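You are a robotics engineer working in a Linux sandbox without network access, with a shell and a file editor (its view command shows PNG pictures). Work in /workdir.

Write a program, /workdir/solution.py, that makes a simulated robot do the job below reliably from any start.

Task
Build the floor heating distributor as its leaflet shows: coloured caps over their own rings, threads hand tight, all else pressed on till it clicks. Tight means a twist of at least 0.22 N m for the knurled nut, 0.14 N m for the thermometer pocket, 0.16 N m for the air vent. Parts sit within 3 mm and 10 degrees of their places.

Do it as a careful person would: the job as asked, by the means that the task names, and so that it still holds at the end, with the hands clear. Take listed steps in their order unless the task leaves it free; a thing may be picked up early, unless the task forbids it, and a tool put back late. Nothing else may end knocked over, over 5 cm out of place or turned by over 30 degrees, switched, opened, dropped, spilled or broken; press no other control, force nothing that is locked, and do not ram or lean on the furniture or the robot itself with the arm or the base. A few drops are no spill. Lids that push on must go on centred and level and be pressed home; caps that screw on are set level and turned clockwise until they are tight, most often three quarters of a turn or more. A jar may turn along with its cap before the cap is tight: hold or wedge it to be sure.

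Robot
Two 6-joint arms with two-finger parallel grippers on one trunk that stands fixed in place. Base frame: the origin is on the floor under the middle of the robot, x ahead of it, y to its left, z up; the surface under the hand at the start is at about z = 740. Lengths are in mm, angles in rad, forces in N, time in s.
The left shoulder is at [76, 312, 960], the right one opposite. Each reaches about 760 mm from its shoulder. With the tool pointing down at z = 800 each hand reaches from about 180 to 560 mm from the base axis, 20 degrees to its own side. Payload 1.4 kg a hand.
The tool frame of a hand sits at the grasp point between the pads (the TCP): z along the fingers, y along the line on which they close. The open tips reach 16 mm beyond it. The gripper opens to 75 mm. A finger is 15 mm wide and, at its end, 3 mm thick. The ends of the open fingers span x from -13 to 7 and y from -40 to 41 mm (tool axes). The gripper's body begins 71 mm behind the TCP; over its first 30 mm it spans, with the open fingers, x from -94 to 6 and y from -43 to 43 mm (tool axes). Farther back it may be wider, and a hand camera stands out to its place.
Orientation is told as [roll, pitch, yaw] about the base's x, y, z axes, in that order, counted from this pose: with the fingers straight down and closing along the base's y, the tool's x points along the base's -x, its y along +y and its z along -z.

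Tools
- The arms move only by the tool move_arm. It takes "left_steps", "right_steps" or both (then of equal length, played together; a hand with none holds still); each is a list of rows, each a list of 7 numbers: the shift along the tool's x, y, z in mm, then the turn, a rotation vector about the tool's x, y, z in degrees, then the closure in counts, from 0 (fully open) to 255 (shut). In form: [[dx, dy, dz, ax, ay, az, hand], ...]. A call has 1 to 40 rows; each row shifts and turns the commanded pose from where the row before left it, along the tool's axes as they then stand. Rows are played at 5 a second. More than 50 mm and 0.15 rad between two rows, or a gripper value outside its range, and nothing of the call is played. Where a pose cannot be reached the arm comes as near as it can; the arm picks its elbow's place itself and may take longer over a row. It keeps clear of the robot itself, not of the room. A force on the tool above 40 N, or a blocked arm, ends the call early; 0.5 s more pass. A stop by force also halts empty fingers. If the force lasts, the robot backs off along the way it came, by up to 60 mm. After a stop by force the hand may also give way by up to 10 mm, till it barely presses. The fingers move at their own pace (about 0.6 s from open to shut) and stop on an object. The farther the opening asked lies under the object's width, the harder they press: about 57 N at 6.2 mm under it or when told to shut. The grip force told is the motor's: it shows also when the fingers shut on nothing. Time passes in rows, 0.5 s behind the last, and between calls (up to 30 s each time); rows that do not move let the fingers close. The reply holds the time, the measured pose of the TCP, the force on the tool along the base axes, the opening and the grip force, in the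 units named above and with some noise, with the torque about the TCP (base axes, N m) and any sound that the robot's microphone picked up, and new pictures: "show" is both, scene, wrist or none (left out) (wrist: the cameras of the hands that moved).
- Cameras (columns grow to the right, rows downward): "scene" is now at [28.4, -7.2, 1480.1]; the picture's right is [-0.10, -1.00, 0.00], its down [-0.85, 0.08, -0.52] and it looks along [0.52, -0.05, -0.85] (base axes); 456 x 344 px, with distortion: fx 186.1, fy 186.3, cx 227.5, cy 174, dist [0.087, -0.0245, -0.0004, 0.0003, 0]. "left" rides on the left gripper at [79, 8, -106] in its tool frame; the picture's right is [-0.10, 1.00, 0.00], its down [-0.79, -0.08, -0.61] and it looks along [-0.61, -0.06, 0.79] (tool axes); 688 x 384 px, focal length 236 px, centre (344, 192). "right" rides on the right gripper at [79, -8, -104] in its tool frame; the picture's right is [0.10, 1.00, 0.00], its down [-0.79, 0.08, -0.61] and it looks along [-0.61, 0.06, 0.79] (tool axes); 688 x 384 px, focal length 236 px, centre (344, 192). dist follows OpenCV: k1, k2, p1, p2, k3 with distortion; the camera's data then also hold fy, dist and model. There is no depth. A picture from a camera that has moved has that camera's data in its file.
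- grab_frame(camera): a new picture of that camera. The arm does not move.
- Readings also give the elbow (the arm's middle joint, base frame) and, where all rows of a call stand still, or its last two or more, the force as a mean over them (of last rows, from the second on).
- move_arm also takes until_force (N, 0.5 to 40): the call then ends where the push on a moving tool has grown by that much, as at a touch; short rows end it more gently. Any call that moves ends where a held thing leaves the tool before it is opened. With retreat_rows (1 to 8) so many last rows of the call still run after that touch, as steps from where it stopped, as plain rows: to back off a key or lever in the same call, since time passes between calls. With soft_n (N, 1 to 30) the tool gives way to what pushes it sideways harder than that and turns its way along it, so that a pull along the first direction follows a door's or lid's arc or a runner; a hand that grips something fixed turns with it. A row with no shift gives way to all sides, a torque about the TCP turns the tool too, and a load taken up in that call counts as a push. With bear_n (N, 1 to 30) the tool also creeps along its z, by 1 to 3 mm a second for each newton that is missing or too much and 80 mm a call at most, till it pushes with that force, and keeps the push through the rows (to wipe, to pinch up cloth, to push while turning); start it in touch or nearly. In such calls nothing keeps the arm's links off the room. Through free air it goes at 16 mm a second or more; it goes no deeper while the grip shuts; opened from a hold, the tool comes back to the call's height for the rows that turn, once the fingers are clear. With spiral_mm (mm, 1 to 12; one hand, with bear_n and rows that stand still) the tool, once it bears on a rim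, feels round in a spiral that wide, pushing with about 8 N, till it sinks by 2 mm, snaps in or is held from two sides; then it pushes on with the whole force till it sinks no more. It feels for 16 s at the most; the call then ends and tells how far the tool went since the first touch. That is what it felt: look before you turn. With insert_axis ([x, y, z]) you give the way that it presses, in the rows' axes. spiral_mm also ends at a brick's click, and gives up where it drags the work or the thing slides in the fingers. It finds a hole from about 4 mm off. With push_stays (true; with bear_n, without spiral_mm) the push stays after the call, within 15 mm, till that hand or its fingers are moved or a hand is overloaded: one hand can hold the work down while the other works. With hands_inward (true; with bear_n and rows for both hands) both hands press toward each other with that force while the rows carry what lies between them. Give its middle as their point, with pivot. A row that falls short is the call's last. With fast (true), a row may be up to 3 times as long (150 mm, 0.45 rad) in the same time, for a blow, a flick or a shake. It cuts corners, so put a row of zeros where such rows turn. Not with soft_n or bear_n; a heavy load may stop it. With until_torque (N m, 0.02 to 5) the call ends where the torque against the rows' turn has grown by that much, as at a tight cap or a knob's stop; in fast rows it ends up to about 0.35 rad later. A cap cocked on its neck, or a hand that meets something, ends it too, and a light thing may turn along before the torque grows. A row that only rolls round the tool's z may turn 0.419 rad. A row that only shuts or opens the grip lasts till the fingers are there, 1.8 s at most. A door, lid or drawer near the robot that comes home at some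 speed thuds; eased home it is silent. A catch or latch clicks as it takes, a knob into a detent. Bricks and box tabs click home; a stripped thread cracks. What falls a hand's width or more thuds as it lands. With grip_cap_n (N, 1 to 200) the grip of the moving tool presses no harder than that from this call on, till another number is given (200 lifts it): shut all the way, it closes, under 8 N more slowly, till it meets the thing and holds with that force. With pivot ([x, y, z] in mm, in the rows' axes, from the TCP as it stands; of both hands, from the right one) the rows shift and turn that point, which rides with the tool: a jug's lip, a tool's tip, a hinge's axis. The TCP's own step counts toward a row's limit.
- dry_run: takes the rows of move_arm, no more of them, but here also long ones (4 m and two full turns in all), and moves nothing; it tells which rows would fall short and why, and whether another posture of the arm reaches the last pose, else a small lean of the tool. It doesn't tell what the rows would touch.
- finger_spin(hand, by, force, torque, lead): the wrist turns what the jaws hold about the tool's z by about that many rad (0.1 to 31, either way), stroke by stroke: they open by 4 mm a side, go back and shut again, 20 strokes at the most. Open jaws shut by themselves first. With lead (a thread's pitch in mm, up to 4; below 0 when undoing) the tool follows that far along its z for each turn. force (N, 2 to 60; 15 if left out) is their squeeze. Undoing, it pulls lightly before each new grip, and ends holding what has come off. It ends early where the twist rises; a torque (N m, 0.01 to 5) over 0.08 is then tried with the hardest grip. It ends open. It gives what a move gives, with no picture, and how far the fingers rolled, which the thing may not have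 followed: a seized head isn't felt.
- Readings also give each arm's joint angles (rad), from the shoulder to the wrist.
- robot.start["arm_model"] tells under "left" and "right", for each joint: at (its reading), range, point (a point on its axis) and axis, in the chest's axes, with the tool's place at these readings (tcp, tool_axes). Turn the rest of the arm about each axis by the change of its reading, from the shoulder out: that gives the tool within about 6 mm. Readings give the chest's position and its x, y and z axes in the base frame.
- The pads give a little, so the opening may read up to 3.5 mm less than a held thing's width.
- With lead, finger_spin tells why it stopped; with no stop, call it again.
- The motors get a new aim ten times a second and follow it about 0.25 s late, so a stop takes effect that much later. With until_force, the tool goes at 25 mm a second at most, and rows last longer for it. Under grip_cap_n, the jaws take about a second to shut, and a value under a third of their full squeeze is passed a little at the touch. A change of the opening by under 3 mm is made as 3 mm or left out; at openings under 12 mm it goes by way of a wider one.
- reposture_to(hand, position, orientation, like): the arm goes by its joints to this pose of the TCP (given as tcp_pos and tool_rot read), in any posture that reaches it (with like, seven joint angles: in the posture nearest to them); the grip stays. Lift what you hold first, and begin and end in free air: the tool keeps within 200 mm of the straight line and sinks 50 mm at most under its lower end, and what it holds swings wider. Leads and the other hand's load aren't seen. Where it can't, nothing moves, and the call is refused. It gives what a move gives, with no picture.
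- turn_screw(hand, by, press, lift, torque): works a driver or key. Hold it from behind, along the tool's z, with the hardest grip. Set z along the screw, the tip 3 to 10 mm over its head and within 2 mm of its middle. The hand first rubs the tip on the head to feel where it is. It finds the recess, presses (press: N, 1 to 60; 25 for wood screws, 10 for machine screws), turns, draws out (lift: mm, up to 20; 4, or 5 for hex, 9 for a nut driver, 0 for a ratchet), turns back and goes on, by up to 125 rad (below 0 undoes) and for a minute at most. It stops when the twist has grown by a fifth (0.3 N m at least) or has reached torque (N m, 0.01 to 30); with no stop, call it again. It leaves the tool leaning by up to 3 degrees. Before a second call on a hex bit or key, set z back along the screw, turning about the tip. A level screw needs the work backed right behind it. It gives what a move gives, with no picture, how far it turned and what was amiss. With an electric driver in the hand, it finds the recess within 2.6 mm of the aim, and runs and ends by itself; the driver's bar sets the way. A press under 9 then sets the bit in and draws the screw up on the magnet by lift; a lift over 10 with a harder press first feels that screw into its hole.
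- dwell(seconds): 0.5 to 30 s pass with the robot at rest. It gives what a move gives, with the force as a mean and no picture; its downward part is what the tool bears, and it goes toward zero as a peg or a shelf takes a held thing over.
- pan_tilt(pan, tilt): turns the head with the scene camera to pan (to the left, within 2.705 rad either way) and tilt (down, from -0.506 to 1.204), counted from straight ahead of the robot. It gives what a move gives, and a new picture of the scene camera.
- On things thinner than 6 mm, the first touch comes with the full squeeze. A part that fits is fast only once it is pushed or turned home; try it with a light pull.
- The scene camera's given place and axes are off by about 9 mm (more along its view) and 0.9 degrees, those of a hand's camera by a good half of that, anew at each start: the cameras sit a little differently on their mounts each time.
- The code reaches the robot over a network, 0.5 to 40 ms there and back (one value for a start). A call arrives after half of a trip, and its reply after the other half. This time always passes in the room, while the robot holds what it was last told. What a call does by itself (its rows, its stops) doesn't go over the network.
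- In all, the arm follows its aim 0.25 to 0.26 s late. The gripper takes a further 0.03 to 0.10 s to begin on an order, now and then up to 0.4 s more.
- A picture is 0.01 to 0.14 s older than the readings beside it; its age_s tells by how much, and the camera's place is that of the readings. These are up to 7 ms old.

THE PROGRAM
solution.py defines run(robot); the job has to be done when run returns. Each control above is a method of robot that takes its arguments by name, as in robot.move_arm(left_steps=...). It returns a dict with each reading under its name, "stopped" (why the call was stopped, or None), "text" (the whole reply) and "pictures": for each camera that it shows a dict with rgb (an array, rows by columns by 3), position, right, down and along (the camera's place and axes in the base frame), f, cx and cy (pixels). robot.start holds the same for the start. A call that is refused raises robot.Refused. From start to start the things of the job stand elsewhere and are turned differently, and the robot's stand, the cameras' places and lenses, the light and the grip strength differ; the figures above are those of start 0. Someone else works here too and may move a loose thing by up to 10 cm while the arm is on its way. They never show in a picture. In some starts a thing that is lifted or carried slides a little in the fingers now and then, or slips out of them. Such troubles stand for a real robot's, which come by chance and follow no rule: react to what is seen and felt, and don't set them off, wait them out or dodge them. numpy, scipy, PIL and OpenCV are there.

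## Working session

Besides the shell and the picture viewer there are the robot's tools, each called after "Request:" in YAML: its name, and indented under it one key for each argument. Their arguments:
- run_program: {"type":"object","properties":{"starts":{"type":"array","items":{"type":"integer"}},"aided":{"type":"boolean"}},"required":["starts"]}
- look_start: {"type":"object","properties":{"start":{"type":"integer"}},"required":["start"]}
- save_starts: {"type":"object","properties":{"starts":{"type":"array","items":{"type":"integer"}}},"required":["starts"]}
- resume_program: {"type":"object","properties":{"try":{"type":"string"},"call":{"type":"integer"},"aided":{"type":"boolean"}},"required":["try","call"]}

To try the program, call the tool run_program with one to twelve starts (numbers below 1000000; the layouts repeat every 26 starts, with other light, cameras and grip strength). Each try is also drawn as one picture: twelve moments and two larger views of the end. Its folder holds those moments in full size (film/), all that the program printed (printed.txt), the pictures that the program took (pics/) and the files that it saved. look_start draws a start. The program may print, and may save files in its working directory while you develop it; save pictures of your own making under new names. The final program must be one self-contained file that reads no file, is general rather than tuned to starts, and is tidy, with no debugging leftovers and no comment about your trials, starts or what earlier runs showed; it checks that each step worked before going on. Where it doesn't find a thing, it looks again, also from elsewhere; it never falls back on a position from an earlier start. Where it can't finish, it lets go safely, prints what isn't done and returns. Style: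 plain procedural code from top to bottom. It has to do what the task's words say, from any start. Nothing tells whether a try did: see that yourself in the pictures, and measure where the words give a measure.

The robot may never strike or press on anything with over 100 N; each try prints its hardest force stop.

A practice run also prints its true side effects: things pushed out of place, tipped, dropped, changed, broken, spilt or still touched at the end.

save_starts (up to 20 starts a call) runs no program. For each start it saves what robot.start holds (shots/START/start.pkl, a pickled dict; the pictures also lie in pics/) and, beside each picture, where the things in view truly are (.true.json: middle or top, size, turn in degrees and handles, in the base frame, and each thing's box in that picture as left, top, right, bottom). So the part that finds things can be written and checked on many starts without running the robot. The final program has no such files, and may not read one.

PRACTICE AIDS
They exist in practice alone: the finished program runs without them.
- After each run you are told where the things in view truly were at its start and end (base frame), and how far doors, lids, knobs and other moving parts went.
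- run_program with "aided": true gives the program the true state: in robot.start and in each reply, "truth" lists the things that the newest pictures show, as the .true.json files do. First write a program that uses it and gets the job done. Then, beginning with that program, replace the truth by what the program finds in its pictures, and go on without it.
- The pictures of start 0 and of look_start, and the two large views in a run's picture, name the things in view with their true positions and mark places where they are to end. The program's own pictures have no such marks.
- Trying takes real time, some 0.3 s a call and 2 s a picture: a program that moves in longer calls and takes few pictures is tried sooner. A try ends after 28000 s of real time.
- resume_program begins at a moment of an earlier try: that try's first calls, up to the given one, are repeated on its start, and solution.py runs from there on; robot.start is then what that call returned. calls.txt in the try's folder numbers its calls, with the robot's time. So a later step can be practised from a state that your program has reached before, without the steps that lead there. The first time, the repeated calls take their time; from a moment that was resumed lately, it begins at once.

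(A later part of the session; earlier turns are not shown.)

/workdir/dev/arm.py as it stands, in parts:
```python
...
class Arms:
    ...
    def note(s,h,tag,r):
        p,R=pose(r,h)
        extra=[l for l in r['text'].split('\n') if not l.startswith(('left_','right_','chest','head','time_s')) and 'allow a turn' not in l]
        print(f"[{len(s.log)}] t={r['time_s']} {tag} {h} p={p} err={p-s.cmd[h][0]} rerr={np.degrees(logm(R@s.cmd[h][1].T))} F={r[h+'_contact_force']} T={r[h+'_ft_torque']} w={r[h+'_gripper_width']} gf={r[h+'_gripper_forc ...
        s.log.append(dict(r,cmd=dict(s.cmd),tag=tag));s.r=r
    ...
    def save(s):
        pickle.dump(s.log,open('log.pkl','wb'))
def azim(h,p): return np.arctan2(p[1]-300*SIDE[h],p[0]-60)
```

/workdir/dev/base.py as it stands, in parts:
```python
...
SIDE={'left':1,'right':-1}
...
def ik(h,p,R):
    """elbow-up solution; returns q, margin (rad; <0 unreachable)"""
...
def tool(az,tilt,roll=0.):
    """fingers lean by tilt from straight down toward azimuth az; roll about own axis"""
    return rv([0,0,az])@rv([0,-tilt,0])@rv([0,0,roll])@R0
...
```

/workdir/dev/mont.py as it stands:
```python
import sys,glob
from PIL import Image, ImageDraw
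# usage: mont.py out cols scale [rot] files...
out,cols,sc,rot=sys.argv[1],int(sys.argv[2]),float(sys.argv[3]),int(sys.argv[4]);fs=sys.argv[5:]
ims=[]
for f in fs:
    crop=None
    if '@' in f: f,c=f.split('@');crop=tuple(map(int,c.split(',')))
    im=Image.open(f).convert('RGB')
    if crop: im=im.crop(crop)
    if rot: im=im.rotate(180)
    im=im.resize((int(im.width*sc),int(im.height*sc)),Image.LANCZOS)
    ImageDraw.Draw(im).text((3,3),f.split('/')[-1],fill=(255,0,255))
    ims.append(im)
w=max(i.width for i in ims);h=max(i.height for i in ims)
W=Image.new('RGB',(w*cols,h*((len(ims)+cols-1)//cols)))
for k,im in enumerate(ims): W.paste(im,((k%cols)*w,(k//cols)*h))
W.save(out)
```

View /workdir/v/a.png

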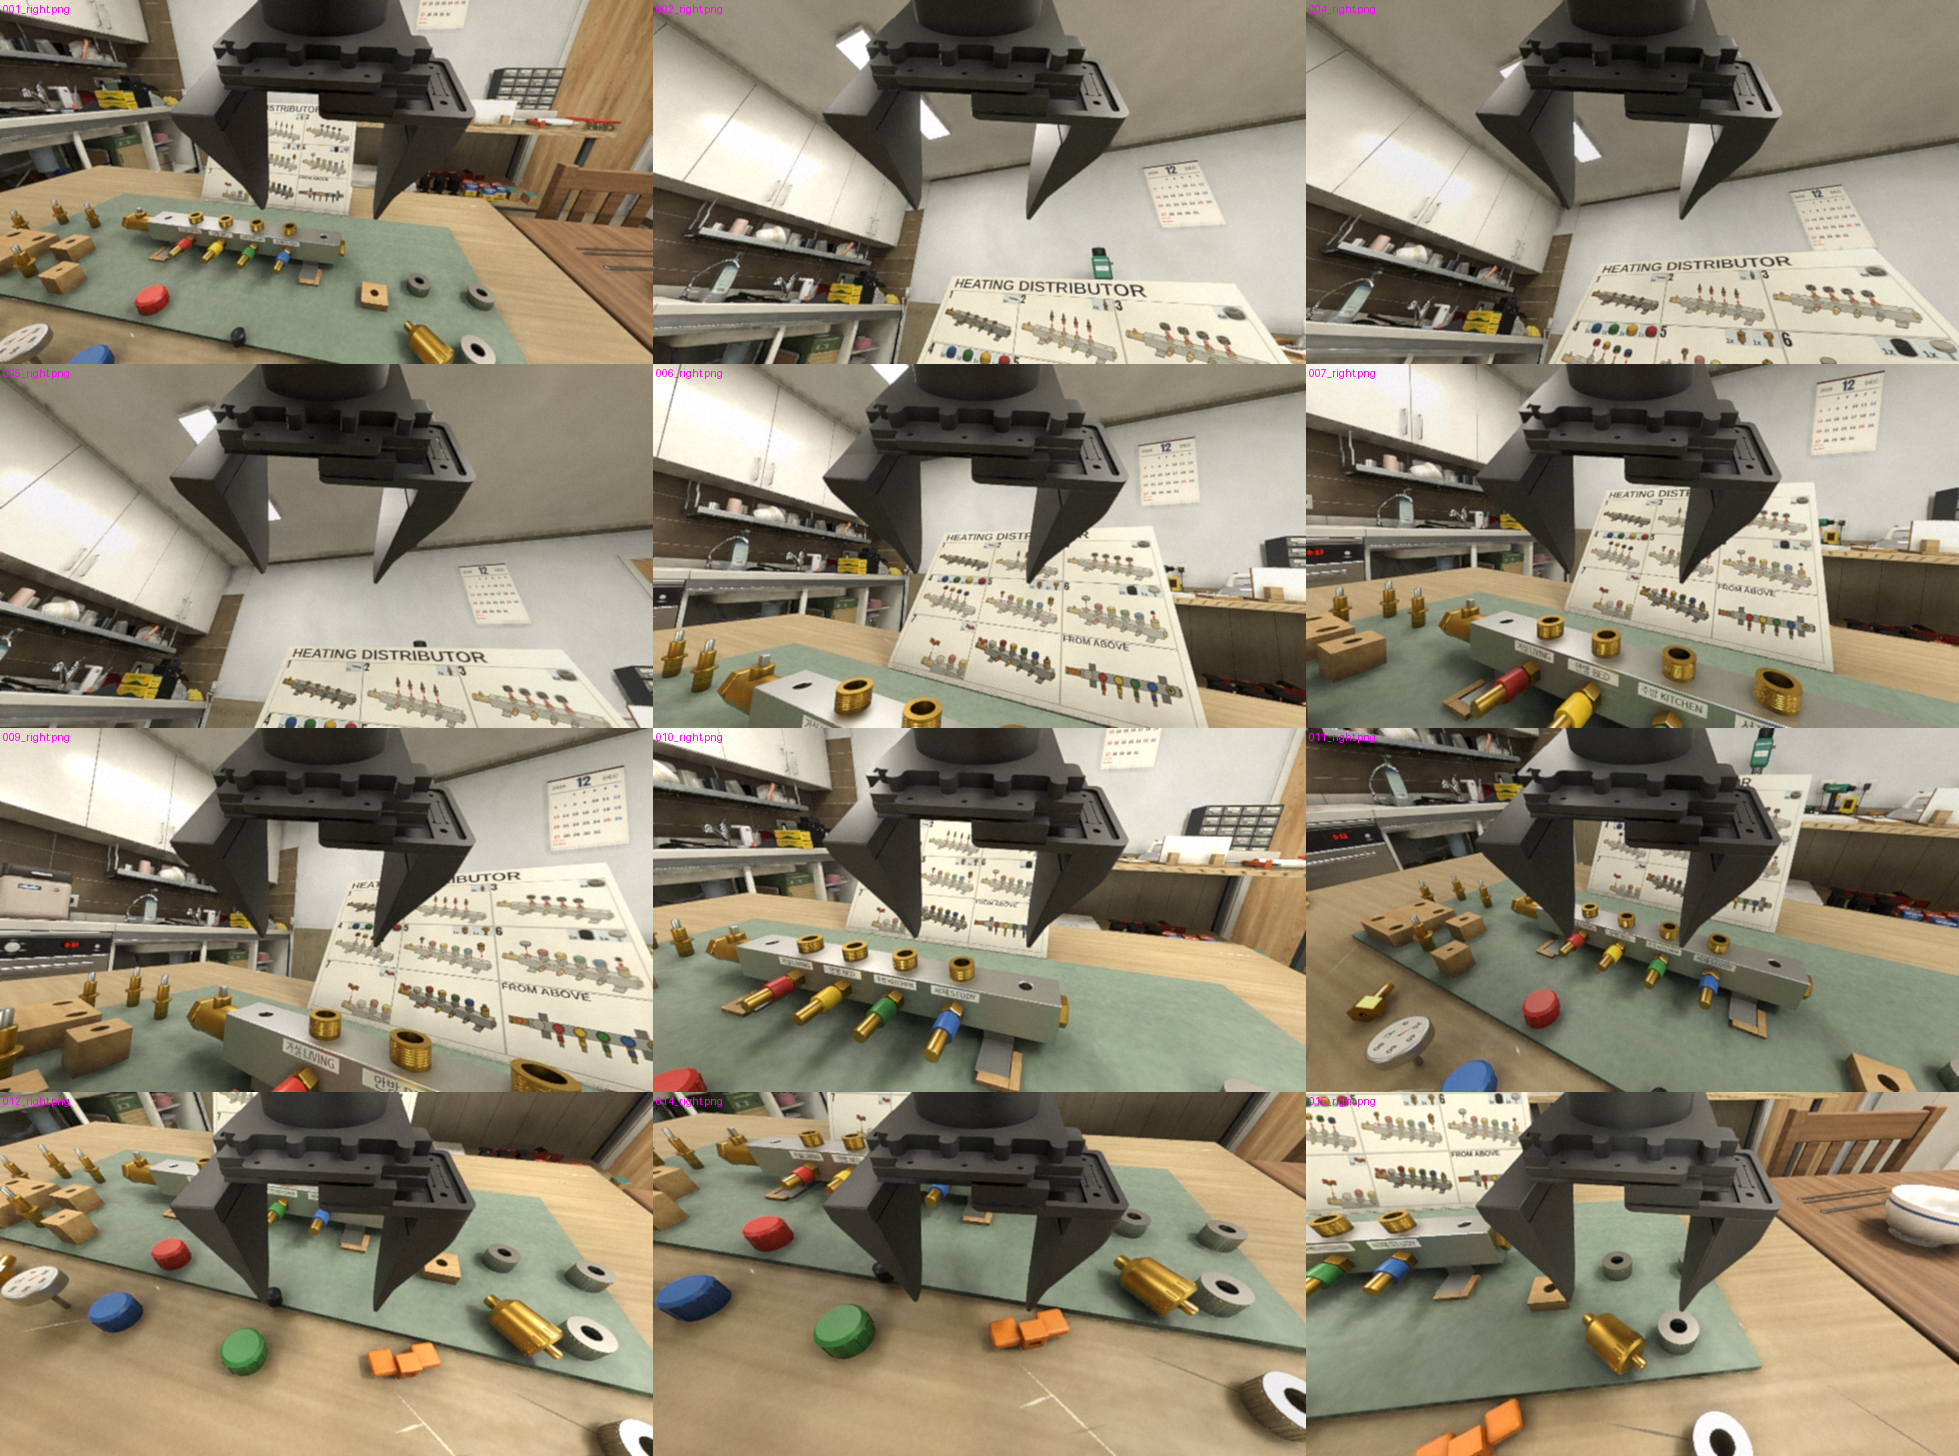

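View /workdir/v/b.png

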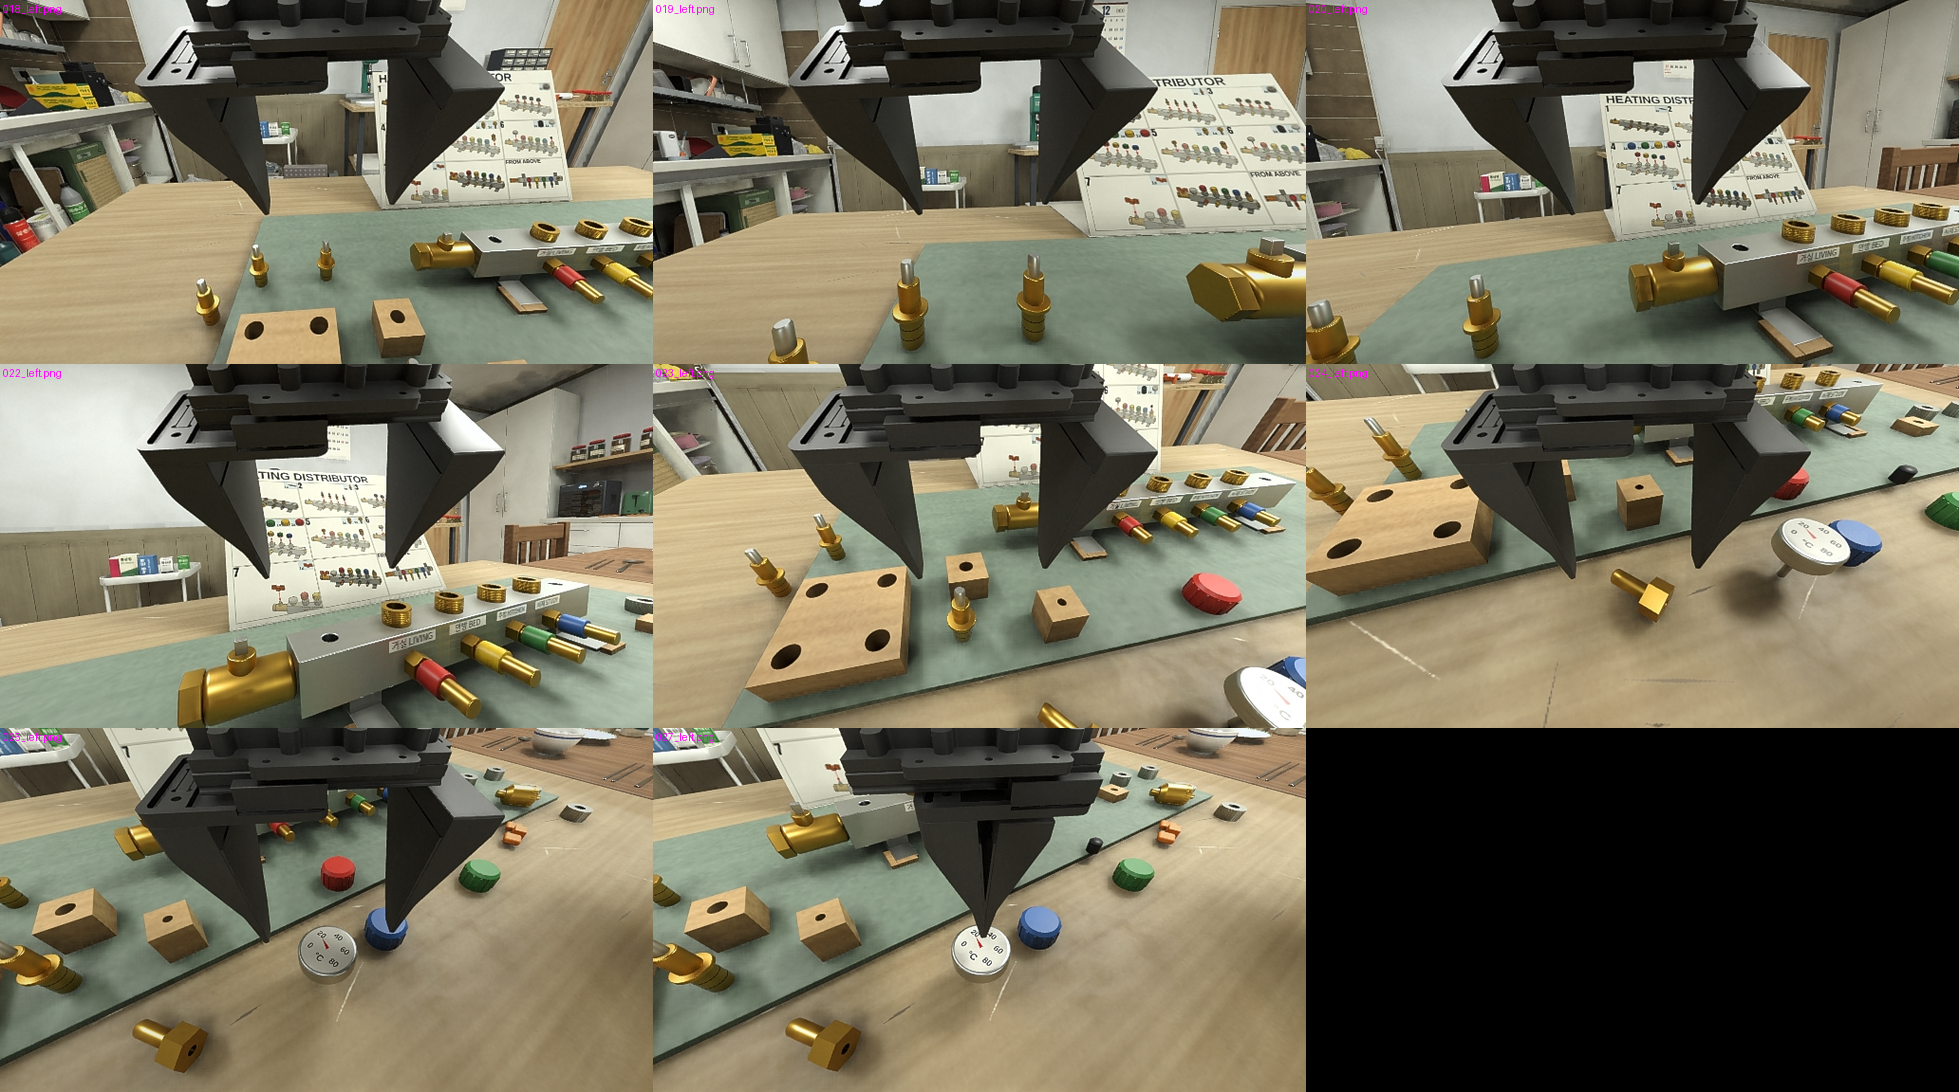

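```bash
cd /workdir; P=runs/005_start0/pics; python3 dev/mont.py v/a.png 1 4 1 $P/009_right.png@0,20,370,250; python3 dev/mont.py v/b.png 1 4 1 $P/006_right.png@90,0,450,220; python3 -c "
import pickle
L=pickle.load(open('runs/005_start0/log.pkl','rb'))
seen=set()
for r in L:
    for t in r['truth']:
        if t['name'] not in seen: seen.add(t['name']); print(t)
"
```

```text
{'name': 'valve insert', 'centre': [700.0, 298.0, 779.0], 'size': [23.0, 23.0, 60.0], 'yaw': 93.0, 'tilt': 0, 'foot_top_z': [749.0, 809.0]}
{'name': 'knurled nut', 'centre': [484.0, -433.0, 749.0], 'size': [34.0, 32.0, 18.0], 'yaw': -64.0, 'tilt': 0, 'foot_top_z': [740.0, 758.0]}
{'name': 'red valve cap', 'centre': [556.0, 4.0, 760.0], 'size': [36.0, 36.0, 23.0], 'yaw': 162.0, 'tilt': 0, 'foot_top_z': [749.0, 772.0]}
{'name': 'yellow valve cap', 'centre': [382.0, 248.0, 751.0], 'size': [36.0, 36.0, 23.0], 'yaw': -124.0, 'tilt': 0, 'foot_top_z': [740.0, 763.0]}
{'name': 'green valve cap', 'centre': [473.0, -140.0, 751.0], 'size': [36.0, 36.0, 23.0], 'yaw': 67.0, 'tilt': 0, 'foot_top_z': [740.0, 763.0]}
{'name': 'blue valve cap', 'centre': [475.0, 6.0, 751.0], 'size': [36.0, 36.0, 23.0], 'yaw': 18.0, 'tilt': 0, 'foot_top_z': [740.0, 763.0]}
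{'name': 'thermometer pocket', 'centre': [485.0, 190.0, 753.0], 'size': [27.0, 26.0, 42.0], 'yaw': -51.0, 'tilt': 90, 'foot_top_z': [740.0, 766.0]}
{'name': 'dial thermometer', 'centre': [469.0, 75.0, 762.0], 'size': [42.0, 42.0, 44.0], 'yaw': -163.0, 'tilt': 0, 'foot_top_z': [740.0, 784.0]}
{'name': 'air vent', 'centre': [557.0, -371.0, 765.0], 'size': [32.0, 32.0, 66.0], 'yaw': 41.0, 'tilt': 90, 'foot_top_z': [749.0, 781.0]}
{'name': 'vent cap', 'centre': [532.0, -142.0, 757.0], 'size': [17.0, 17.0, 16.0], 'yaw': 174.0, 'tilt': 0, 'foot_top_z': [749.0, 765.0]}
```

View /workdir/v/a.png

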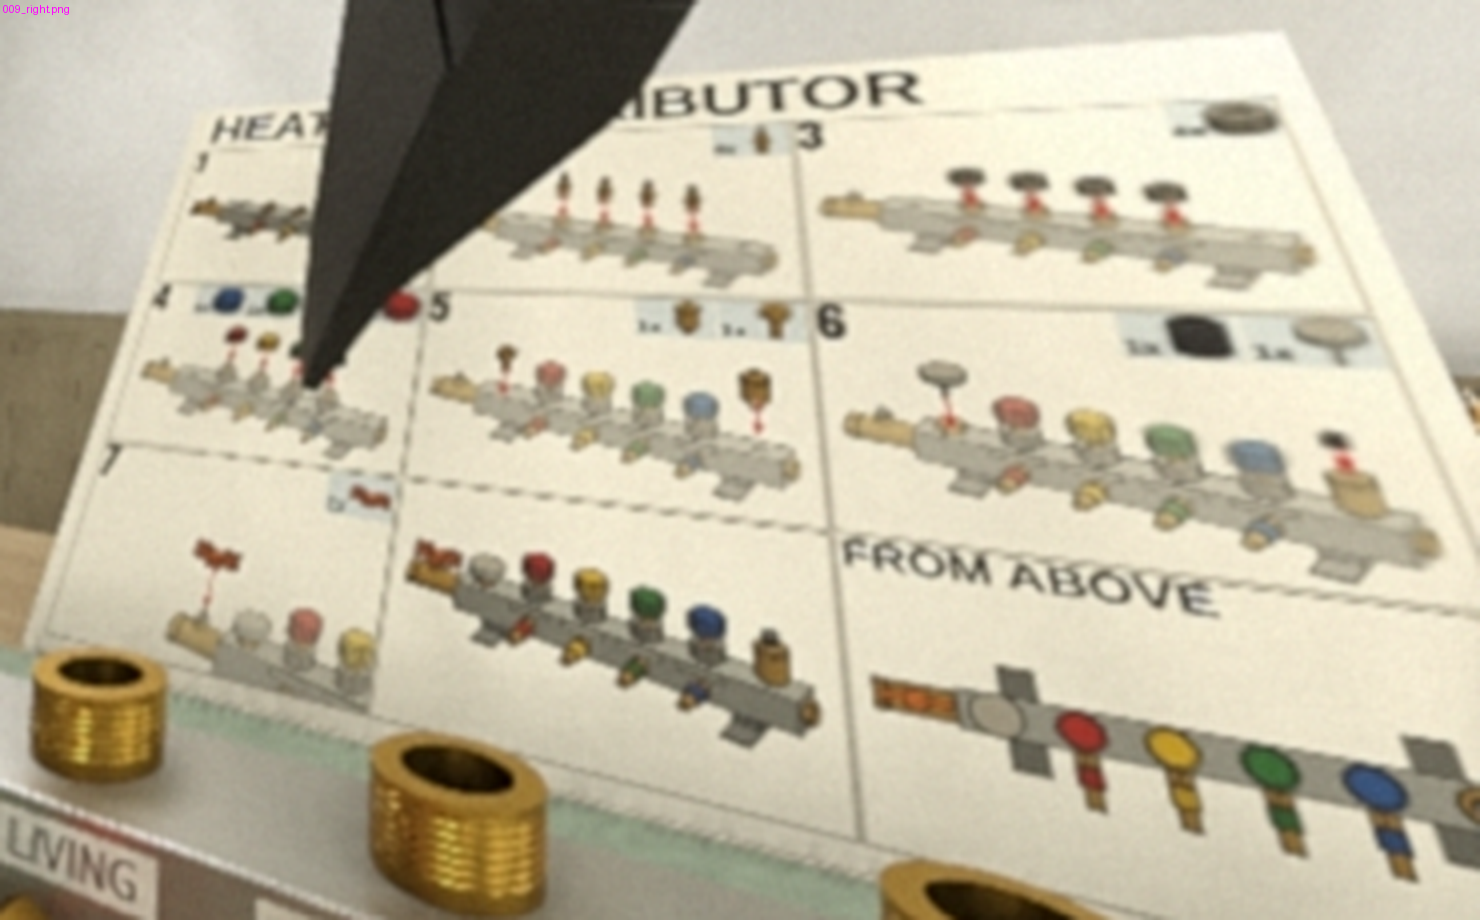

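View /workdir/v/b.png

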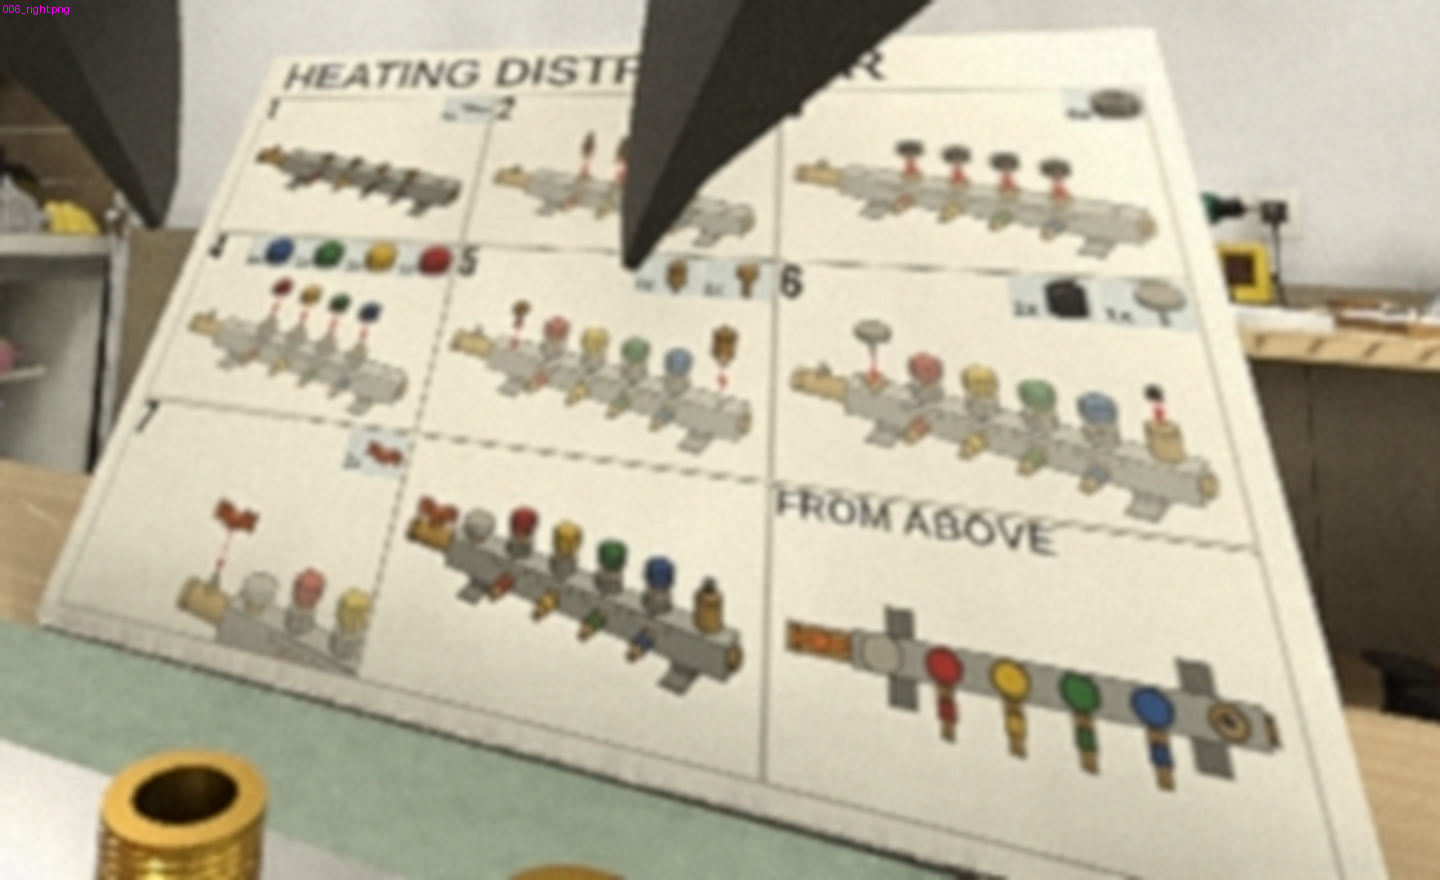

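```bash
cd /workdir; cat > solution.py <<'EOF'
import sys; sys.path.insert(0,'/workdir/dev')
from arm import *
def run(robot):
    t0=time.time();print('T0',t0)
    A=Arms(robot);D=np.radians
    def go(h,p,t,daz=0,roll=0,g=None,show='wrist'):
        for tt in range(t,75,3):
            R=tool(azim(h,p)+D(daz),D(tt),D(roll))
            if ik(h,np.array(p,float),R)[1]>0.06: return A.go(h,p,R,g=g,show=show)
    go('left',[250,480,980],0,show=None);go('right',[250,-480,980],0,show=None)
    r=robot.grab_frame(camera='scene');A.note('left','scene',r)
    T=r['truth']
    for h in SIDE:
        names=['valve insert','thermometer pocket','dial thermometer','yellow valve cap'] if h=='left' else ['air vent','knurled nut','vent cap']
        for n in names:
            c=[t for t in T if t['name']==n]
            if not c: continue
            c=max(c,key=lambda t:t['tilt']*10-t['centre'][0]/100);p=np.array(c['centre']);a=azim(h,p)
            for t,daz,z,fw in ((10,-35,830,15),(42,0,835,45),(35,35,835,35)):
                d=np.array([np.cos(a+D(daz)),np.sin(a+D(daz)),0])
                q=p+d*fw;q[2]=z if q[0]<560 or abs(q[1]+20)>300 else 870
                go(h,q,t,daz)
        s=SIDE[h]
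        go(h,[500,200*s,930],20,show=None)
        for p,t,daz in (([520,100*s,930],20,15*s),([580,150*s,900],30,25*s),([600,40*s,890],40,10*s),([640,110*s,880],45,-20*s),([500,0,960],25,20*s)):
            go(h,p,t,daz)
        go(h,[250,480*s,980],0,show=None)
    # hands look at each other
    go('left',[400,120,930],0,show=None) and A.go('left',[400,100,930],tool(0,0),show=None)
    A.go('right',[400,-130,990],tool(D(75),D(35)))
    A.go('right',[340,-100,1010],tool(D(85),D(45)))
    A.go('left',[400,100,930],tool(D(-90),0),show=None,g=128)
    A.go('right',[400,-130,990],tool(D(75),D(35)))
    A.save();print('T1',time.time(),time.time()-t0)
EOF
```

```text
(no output)
```

Request:
run_program:
  starts: [0,3,8,21]
  aided: true

```text
start 0: the program crashed; ended at 4 s after 3 calls; force stops 0; side effects: none; picture: runs/006_start0/film.png
truly, at the start (base frame, mm): valve insert middle [700.0, 298.0, 779.0], turned 93.0 degrees; valve insert middle [658.0, 429.0, 770.0], turned -64.0 degrees; valve insert middle [697.0, 381.0, 779.0], turned 141.0 degrees; valve insert middle [566.0, 247.0, 779.0], turned -163.0 degrees; knurled nut middle [484.0, -433.0, 749.0], turned -64.0 degrees; knurled nut middle [563.0, -426.0, 758.0], turned -11.0 degrees; knurled nut middle [658.0, -380.0, 758.0], turned 101.0 degrees; knurled nut middle [652.0, -468.0, 758.0], turned -50.0 degrees; red valve cap middle [556.0, 4.0, 760.0], turned 162.0 degrees; yellow valve cap middle [382.0, 248.0, 751.0], turned -124.0 degrees; green valve cap middle [473.0, -140.0, 751.0], turned 67.0 degrees; blue valve cap middle [475.0, 6.0, 751.0], turned 18.0 degrees; thermometer pocket middle [485.0, 190.0, 753.0], turned -51.0 degrees; dial thermometer middle [469.0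, 75.0, 762.0], turned -163.0 degrees; air vent middle [557.0, -371.0, 765.0], turned 41.0 degrees; vent cap middle [532.0, -142.0, 757.0], turned 174.0 degrees
truly, at the end (base frame, mm): valve insert middle [700.0, 298.0, 779.0], turned 93.0 degrees; valve insert middle [658.0, 429.0, 770.0], turned -64.0 degrees; valve insert middle [697.0, 381.0, 779.0], turned 141.0 degrees; valve insert middle [566.0, 247.0, 779.0], turned -163.0 degrees; knurled nut middle [484.0, -433.0, 749.0], turned -64.0 degrees; knurled nut middle [563.0, -426.0, 758.0], turned -11.0 degrees; knurled nut middle [658.0, -380.0, 758.0], turned 101.0 degrees; knurled nut middle [652.0, -468.0, 758.0], turned -50.0 degrees; red valve cap middle [556.0, 4.0, 760.0], turned 162.0 degrees; yellow valve cap middle [382.0, 248.0, 751.0], turned -124.0 degrees; green valve cap middle [473.0, -140.0, 751.0], turned 67.0 degrees; blue valve cap middle [475.0, 6.0, 751.0], turned 18.0 degrees; thermometer pocket middle [485.0, 190.0, 753.0], turned -51.0 degrees; dial thermometer middle [469.0, 75.0, 762.0], turned -163.0 degrees; air vent middle [557.0, -371.0, 765.0], turned 41.0 degrees; vent cap middle [532.0, -142.0, 757.0], turned 174.0 degrees
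T0 1798439140.3474228
[0] t=2.1 go left p=[249.8 480.1 980.5] err=[-0.2  0.1  0.5] rerr=[ 0.17  0.16 -0.37] F=[-1.1, -1.4, 0.8] T=[-0.01, 0.03, -0.03] w=75.0 gf=0.1 stop=None []
[1] t=4.3 go right p=[ 248.8 -480.4  980. ] err=[-1.2 -0.4  0. ] rerr=[-0.13  0.28  0.14] F=[0.2, -0.4, 0.9] T=[0.03, -0.04, 0.03] w=75.0 gf=0.1 stop=None []
Traceback (most recent call last):
  File "solution.py", line 11, in run
    r=robot.grab_frame(camera='scene');A.note('left','scene',r)
                                       ~~~~~~^^^^^^^^^^^^^^^^^^
  File "/workdir/dev/arm.py", line 6, in note
    p,R=pose(r,h)
        ~~~~^^^^^
  File "/workdir/dev/base.py", line 10, in pose
    def pose(r,h): return np.array(r[h+'_tcp_pos'],float),rot_of(r[h+'_tool_rot'])
                                   ~^^^^^^^^^^^^^^
KeyError: 'left_tcp_pos'

start 3: the program crashed; ended at 4 s after 3 calls; force stops 0; side effects: none; picture: runs/006_start3/film.png
truly, at the start (base frame, mm): valve insert middle [508.0, 295.0, 770.0], turned -137.0 degrees; valve insert middle [689.0, 177.0, 779.0], turned 109.0 degrees; valve insert middle [496.0, 348.0, 770.0], turned 65.0 degrees; valve insert middle [624.0, 408.0, 770.0], turned 73.0 degrees; knurled nut middle [646.0, -479.0, 758.0], turned -33.0 degrees; knurled nut middle [433.0, -499.0, 749.0], turned -49.0 degrees; knurled nut middle [516.0, -536.0, 754.0], turned 167.0 degrees; knurled nut middle [580.0, -525.0, 758.0], turned -161.0 degrees; red valve cap middle [435.0, -12.0, 751.0], turned 40.0 degrees; yellow valve cap middle [567.0, 221.0, 760.0], turned 132.0 degrees; green valve cap middle [520.0, -391.0, 757.0], turned -123.0 degrees; blue valve cap middle [482.0, -163.0, 751.0], turned 28.0 degrees; thermometer pocket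 middle [503.0, 202.0, 751.0], turned 100.0 degrees; dial thermometer middle [547.0, 14.0, 771.0], turned -102.0 degrees; air vent middle [663.0, -366.0, 765.0], turned 4.0 degrees; vent cap middle [447.0, -238.0, 748.0], turned 128.0 degrees
truly, at the end (base frame, mm): valve insert middle [508.0, 295.0, 770.0], turned -137.0 degrees; valve insert middle [689.0, 177.0, 779.0], turned 109.0 degrees; valve insert middle [496.0, 348.0, 770.0], turned 65.0 degrees; valve insert middle [624.0, 408.0, 770.0], turned 73.0 degrees; knurled nut middle [646.0, -479.0, 758.0], turned -33.0 degrees; knurled nut middle [433.0, -499.0, 749.0], turned -49.0 degrees; knurled nut middle [516.0, -536.0, 754.0], turned 167.0 degrees; knurled nut middle [580.0, -525.0, 758.0], turned -161.0 degrees; red valve cap middle [435.0, -12.0, 751.0], turned 40.0 degrees; yellow valve cap middle [567.0, 221.0, 760.0], turned 132.0 degrees; green valve cap middle [520.0, -391.0, 757.0], turned -123.0 degrees; blue valve cap middle [482.0, -163.0, 751.0], turned 28.0 degrees; thermometer pocket middle [503.0, 202.0, 751.0], turned 100.0 degrees; dial thermometer middle [547.0, 14.0, 771.0], turned -102.0 degrees; air vent middle [663.0, -366.0, 765.0], turned 4.0 degrees; vent cap middle [447.0, -238.0, 748.0], turned 128.0 degrees
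T0 1798439137.2845767
[0] t=2.1 go left p=[250.1 479.8 980.4] err=[ 0.1 -0.2  0.4] rerr=[-0.07  0.25 -0.42] F=[1.2, 0.2, 0.0] T=[0.01, -0.01, -0.01] w=75.1 gf=0.1 stop=None []
[1] t=4.3 go right p=[ 249.5 -479.5  979.8] err=[-0.5  0.5 -0.2] rerr=[0.07 0.25 0.37] F=[-1.5, 1.8, -1.4] T=[-0.02, 0.01, 0.04] w=75.1 gf=0.0 stop=None []
Traceback (most recent call last):
  File "solution.py", line 11, in run
    r=robot.grab_frame(camera='scene');A.note('left','scene',r)
                                       ~~~~~~^^^^^^^^^^^^^^^^^^
  File "/workdir/dev/arm.py", line 6, in note
    p,R=pose(r,h)
        ~~~~^^^^^
  File "/workdir/dev/base.py", line 10, in pose
    def pose(r,h): return np.array(r[h+'_tcp_pos'],float),rot_of(r[h+'_tool_rot'])
                                   ~^^^^^^^^^^^^^^
KeyError: 'left_tcp_pos'

start 8: the program crashed; ended at 4 s after 3 calls; force stops 0; side effects: none; picture: runs/006_start8/film.png
truly, at the start (base frame, mm): valve insert middle [701.0, 367.0, 779.0], turned -81.0 degrees; valve insert middle [463.0, 228.0, 770.0], turned 13.0 degrees; valve insert middle [476.0, 169.0, 752.0], turned -108.0 degrees; valve insert middle [473.0, 103.0, 770.0], turned 146.0 degrees; knurled nut middle [472.0, -385.0, 749.0], turned 128.0 degrees; knurled nut middle [566.0, -463.0, 758.0], turned 65.0 degrees; knurled nut middle [562.0, -378.0, 758.0], turned -146.0 degrees; knurled nut middle [624.0, -474.0, 758.0], turned 99.0 degrees; red valve cap middle [443.0, -32.0, 751.0], turned -58.0 degrees; yellow valve cap middle [422.0, 164.0, 751.0], turned -113.0 degrees; green valve cap middle [440.0, -152.0, 751.0], turned 166.0 degrees; blue valve cap middle [500.0, 36.0, 751.0], turned -23.0 degrees; thermometer pocket middle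 [525.0, 250.0, 754.0], turned -53.0 degrees; dial thermometer middle [460.0, 357.0, 762.0], turned -36.0 degrees; air vent middle [625.0, -310.0, 785.0], turned -90.0 degrees; vent cap middle [420.0, -216.0, 748.0], turned 144.0 degrees
truly, at the end (base frame, mm): valve insert middle [701.0, 367.0, 779.0], turned -81.0 degrees; valve insert middle [463.0, 228.0, 770.0], turned 13.0 degrees; valve insert middle [476.0, 169.0, 752.0], turned -108.0 degrees; valve insert middle [473.0, 103.0, 770.0], turned 146.0 degrees; knurled nut middle [472.0, -385.0, 749.0], turned 128.0 degrees; knurled nut middle [566.0, -463.0, 758.0], turned 65.0 degrees; knurled nut middle [562.0, -378.0, 758.0], turned -146.0 degrees; knurled nut middle [624.0, -474.0, 758.0], turned 99.0 degrees; red valve cap middle [443.0, -32.0, 751.0], turned -58.0 degrees; yellow valve cap middle [422.0, 164.0, 751.0], turned -113.0 degrees; green valve cap middle [440.0, -152.0, 751.0], turned 166.0 degrees; blue valve cap middle [500.0, 36.0, 751.0], turned -23.0 degrees; thermometer pocket middle [525.0, 250.0, 754.0], turned -53.0 degrees; dial thermometer middle [460.0, 357.0, 762.0], turned -36.0 degrees; air vent middle [625.0, -310.0, 785.0], turned -90.0 degrees; vent cap middle [420.0, -216.0, 748.0], turned 144.0 degrees
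T0 1798439136.6616635
[0] t=2.1 go left p=[250.  480.4 980.7] err=[0.  0.4 0.7] rerr=[-0.08  0.08  0.15] F=[2.0, 0.7, 0.1] T=[0.02, -0.01, -0.02] w=75.0 gf=0.0 stop=None []
[1] t=4.3 go right p=[ 250.8 -479.9  980.1] err=[0.8 0.1 0.1] rerr=[-0.01  0.32  0.08] F=[-1.9, 0.5, 0.2] T=[0.0, 0.06, 0.08] w=75.0 gf=0.1 stop=None []
Traceback (most recent call last):
  File "solution.py", line 11, in run
    r=robot.grab_frame(camera='scene');A.note('left','scene',r)
                                       ~~~~~~^^^^^^^^^^^^^^^^^^
  File "/workdir/dev/arm.py", line 6, in note
    p,R=pose(r,h)
        ~~~~^^^^^
  File "/workdir/dev/base.py", line 10, in pose
    def pose(r,h): return np.array(r[h+'_tcp_pos'],float),rot_of(r[h+'_tool_rot'])
                                   ~^^^^^^^^^^^^^^
KeyError: 'left_tcp_pos'

start 21: the program crashed; ended at 4 s after 3 calls; force stops 0; side effects: none; picture: runs/006_start21/film.png
truly, at the start (base frame, mm): valve insert middle [478.0, 521.0, 770.0], turned 58.0 degrees; valve insert middle [604.0, 541.0, 770.0], turned 31.0 degrees; valve insert middle [459.0, 419.0, 770.0], turned -14.0 degrees; valve insert middle [412.0, 273.0, 770.0], turned -62.0 degrees; knurled nut middle [342.0, -344.0, 749.0], turned 48.0 degrees; knurled nut middle [597.0, -400.0, 755.0], turned 96.0 degrees; knurled nut middle [365.0, -271.0, 749.0], turned -21.0 degrees; knurled nut middle [562.0, -285.0, 758.0], turned 123.0 degrees; red valve cap middle [400.0, 108.0, 751.0], turned -113.0 degrees; yellow valve cap middle [466.0, 334.0, 756.0], turned 166.0 degrees; green valve cap middle [532.0, -122.0, 760.0], turned -164.0 degrees; blue valve cap middle [420.0, 3.0, 751.0], turned -29.0 degrees; thermometer pocket middle [524.0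, 555.0, 753.0], turned 131.0 degrees; dial thermometer middle [456.0, 159.0, 762.0], turned -44.0 degrees; air vent middle [575.0, -210.0, 785.0], turned -90.0 degrees; vent cap middle [453.0, -231.0, 748.0], turned -169.0 degrees
truly, at the end (base frame, mm): valve insert middle [478.0, 521.0, 770.0], turned 58.0 degrees; valve insert middle [604.0, 541.0, 770.0], turned 31.0 degrees; valve insert middle [459.0, 419.0, 770.0], turned -14.0 degrees; valve insert middle [412.0, 273.0, 770.0], turned -62.0 degrees; knurled nut middle [342.0, -344.0, 749.0], turned 48.0 degrees; knurled nut middle [597.0, -400.0, 755.0], turned 96.0 degrees; knurled nut middle [365.0, -271.0, 749.0], turned -21.0 degrees; knurled nut middle [562.0, -285.0, 758.0], turned 123.0 degrees; red valve cap middle [400.0, 108.0, 751.0], turned -113.0 degrees; yellow valve cap middle [466.0, 334.0, 756.0], turned 166.0 degrees; green valve cap middle [532.0, -122.0, 760.0], turned -164.0 degrees; blue valve cap middle [420.0, 3.0, 751.0], turned -29.0 degrees; thermometer pocket middle [524.0, 555.0, 753.0], turned 131.0 degrees; dial thermometer middle [456.0, 159.0, 762.0], turned -44.0 degrees; air vent middle [575.0, -210.0, 785.0], turned -90.0 degrees; vent cap middle [453.0, -231.0, 748.0], turned -169.0 degrees
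T0 1798439138.1032472
[0] t=2.1 go left p=[249.1 479.1 980.1] err=[-0.9 -0.9  0.1] rerr=[ 0.2  -0.05 -0.08] F=[-1.4, -0.7, -0.5] T=[0.01, 0.07, 0.03] w=75.0 gf=0.0 stop=None []
[1] t=4.3 go right p=[ 249.4 -479.9  980.4] err=[-0.6  0.1  0.4] rerr=[-0.09  0.16  0.37] F=[0.2, 0.1, 1.1] T=[-0.02, 0.0, 0.01] w=75.0 gf=0.1 stop=None []
Traceback (most recent call last):
  File "solution.py", line 11, in run
    r=robot.grab_frame(camera='scene');A.note('left','scene',r)
                                       ~~~~~~^^^^^^^^^^^^^^^^^^
  File "/workdir/dev/arm.py", line 6, in note
    p,R=pose(r,h)
        ~~~~^^^^^
  File "/workdir/dev/base.py", line 10, in pose
    def pose(r,h): return np.array(r[h+'_tcp_pos'],float),rot_of(r[h+'_tool_rot'])
                                   ~^^^^^^^^^^^^^^
KeyError: 'left_tcp_pos'
```

```bash
cd /workdir; ls runs; grep -H "^T[01]" runs/*/printed.txt
```

```text
002_start1
004_start0
005_start0
006_start0
006_start21
006_start3
006_start8
runs/006_start0/printed.txt:T0 1798439140.3474228
runs/006_start21/printed.txt:T0 1798439138.1032472
runs/006_start3/printed.txt:T0 1798439137.2845767
runs/006_start8/printed.txt:T0 1798439136.6616635
```

```bash
cd /workdir; sed -i "s/r=robot.grab_frame(camera='scene');A.note('left','scene',r)/r=robot.grab_frame(camera='scene')/" solution.py; sed -i "s/    t0=time.time();print('T0',t0)/    t0=time.time();sys.stdout=open('out.txt','w')/" solution.py; sed -i "s/A.save();print('T1',time.time(),time.time()-t0)/A.save();print('T1',time.time(),time.time()-t0,flush=True)/" solution.py
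```

```text
(no output)
```

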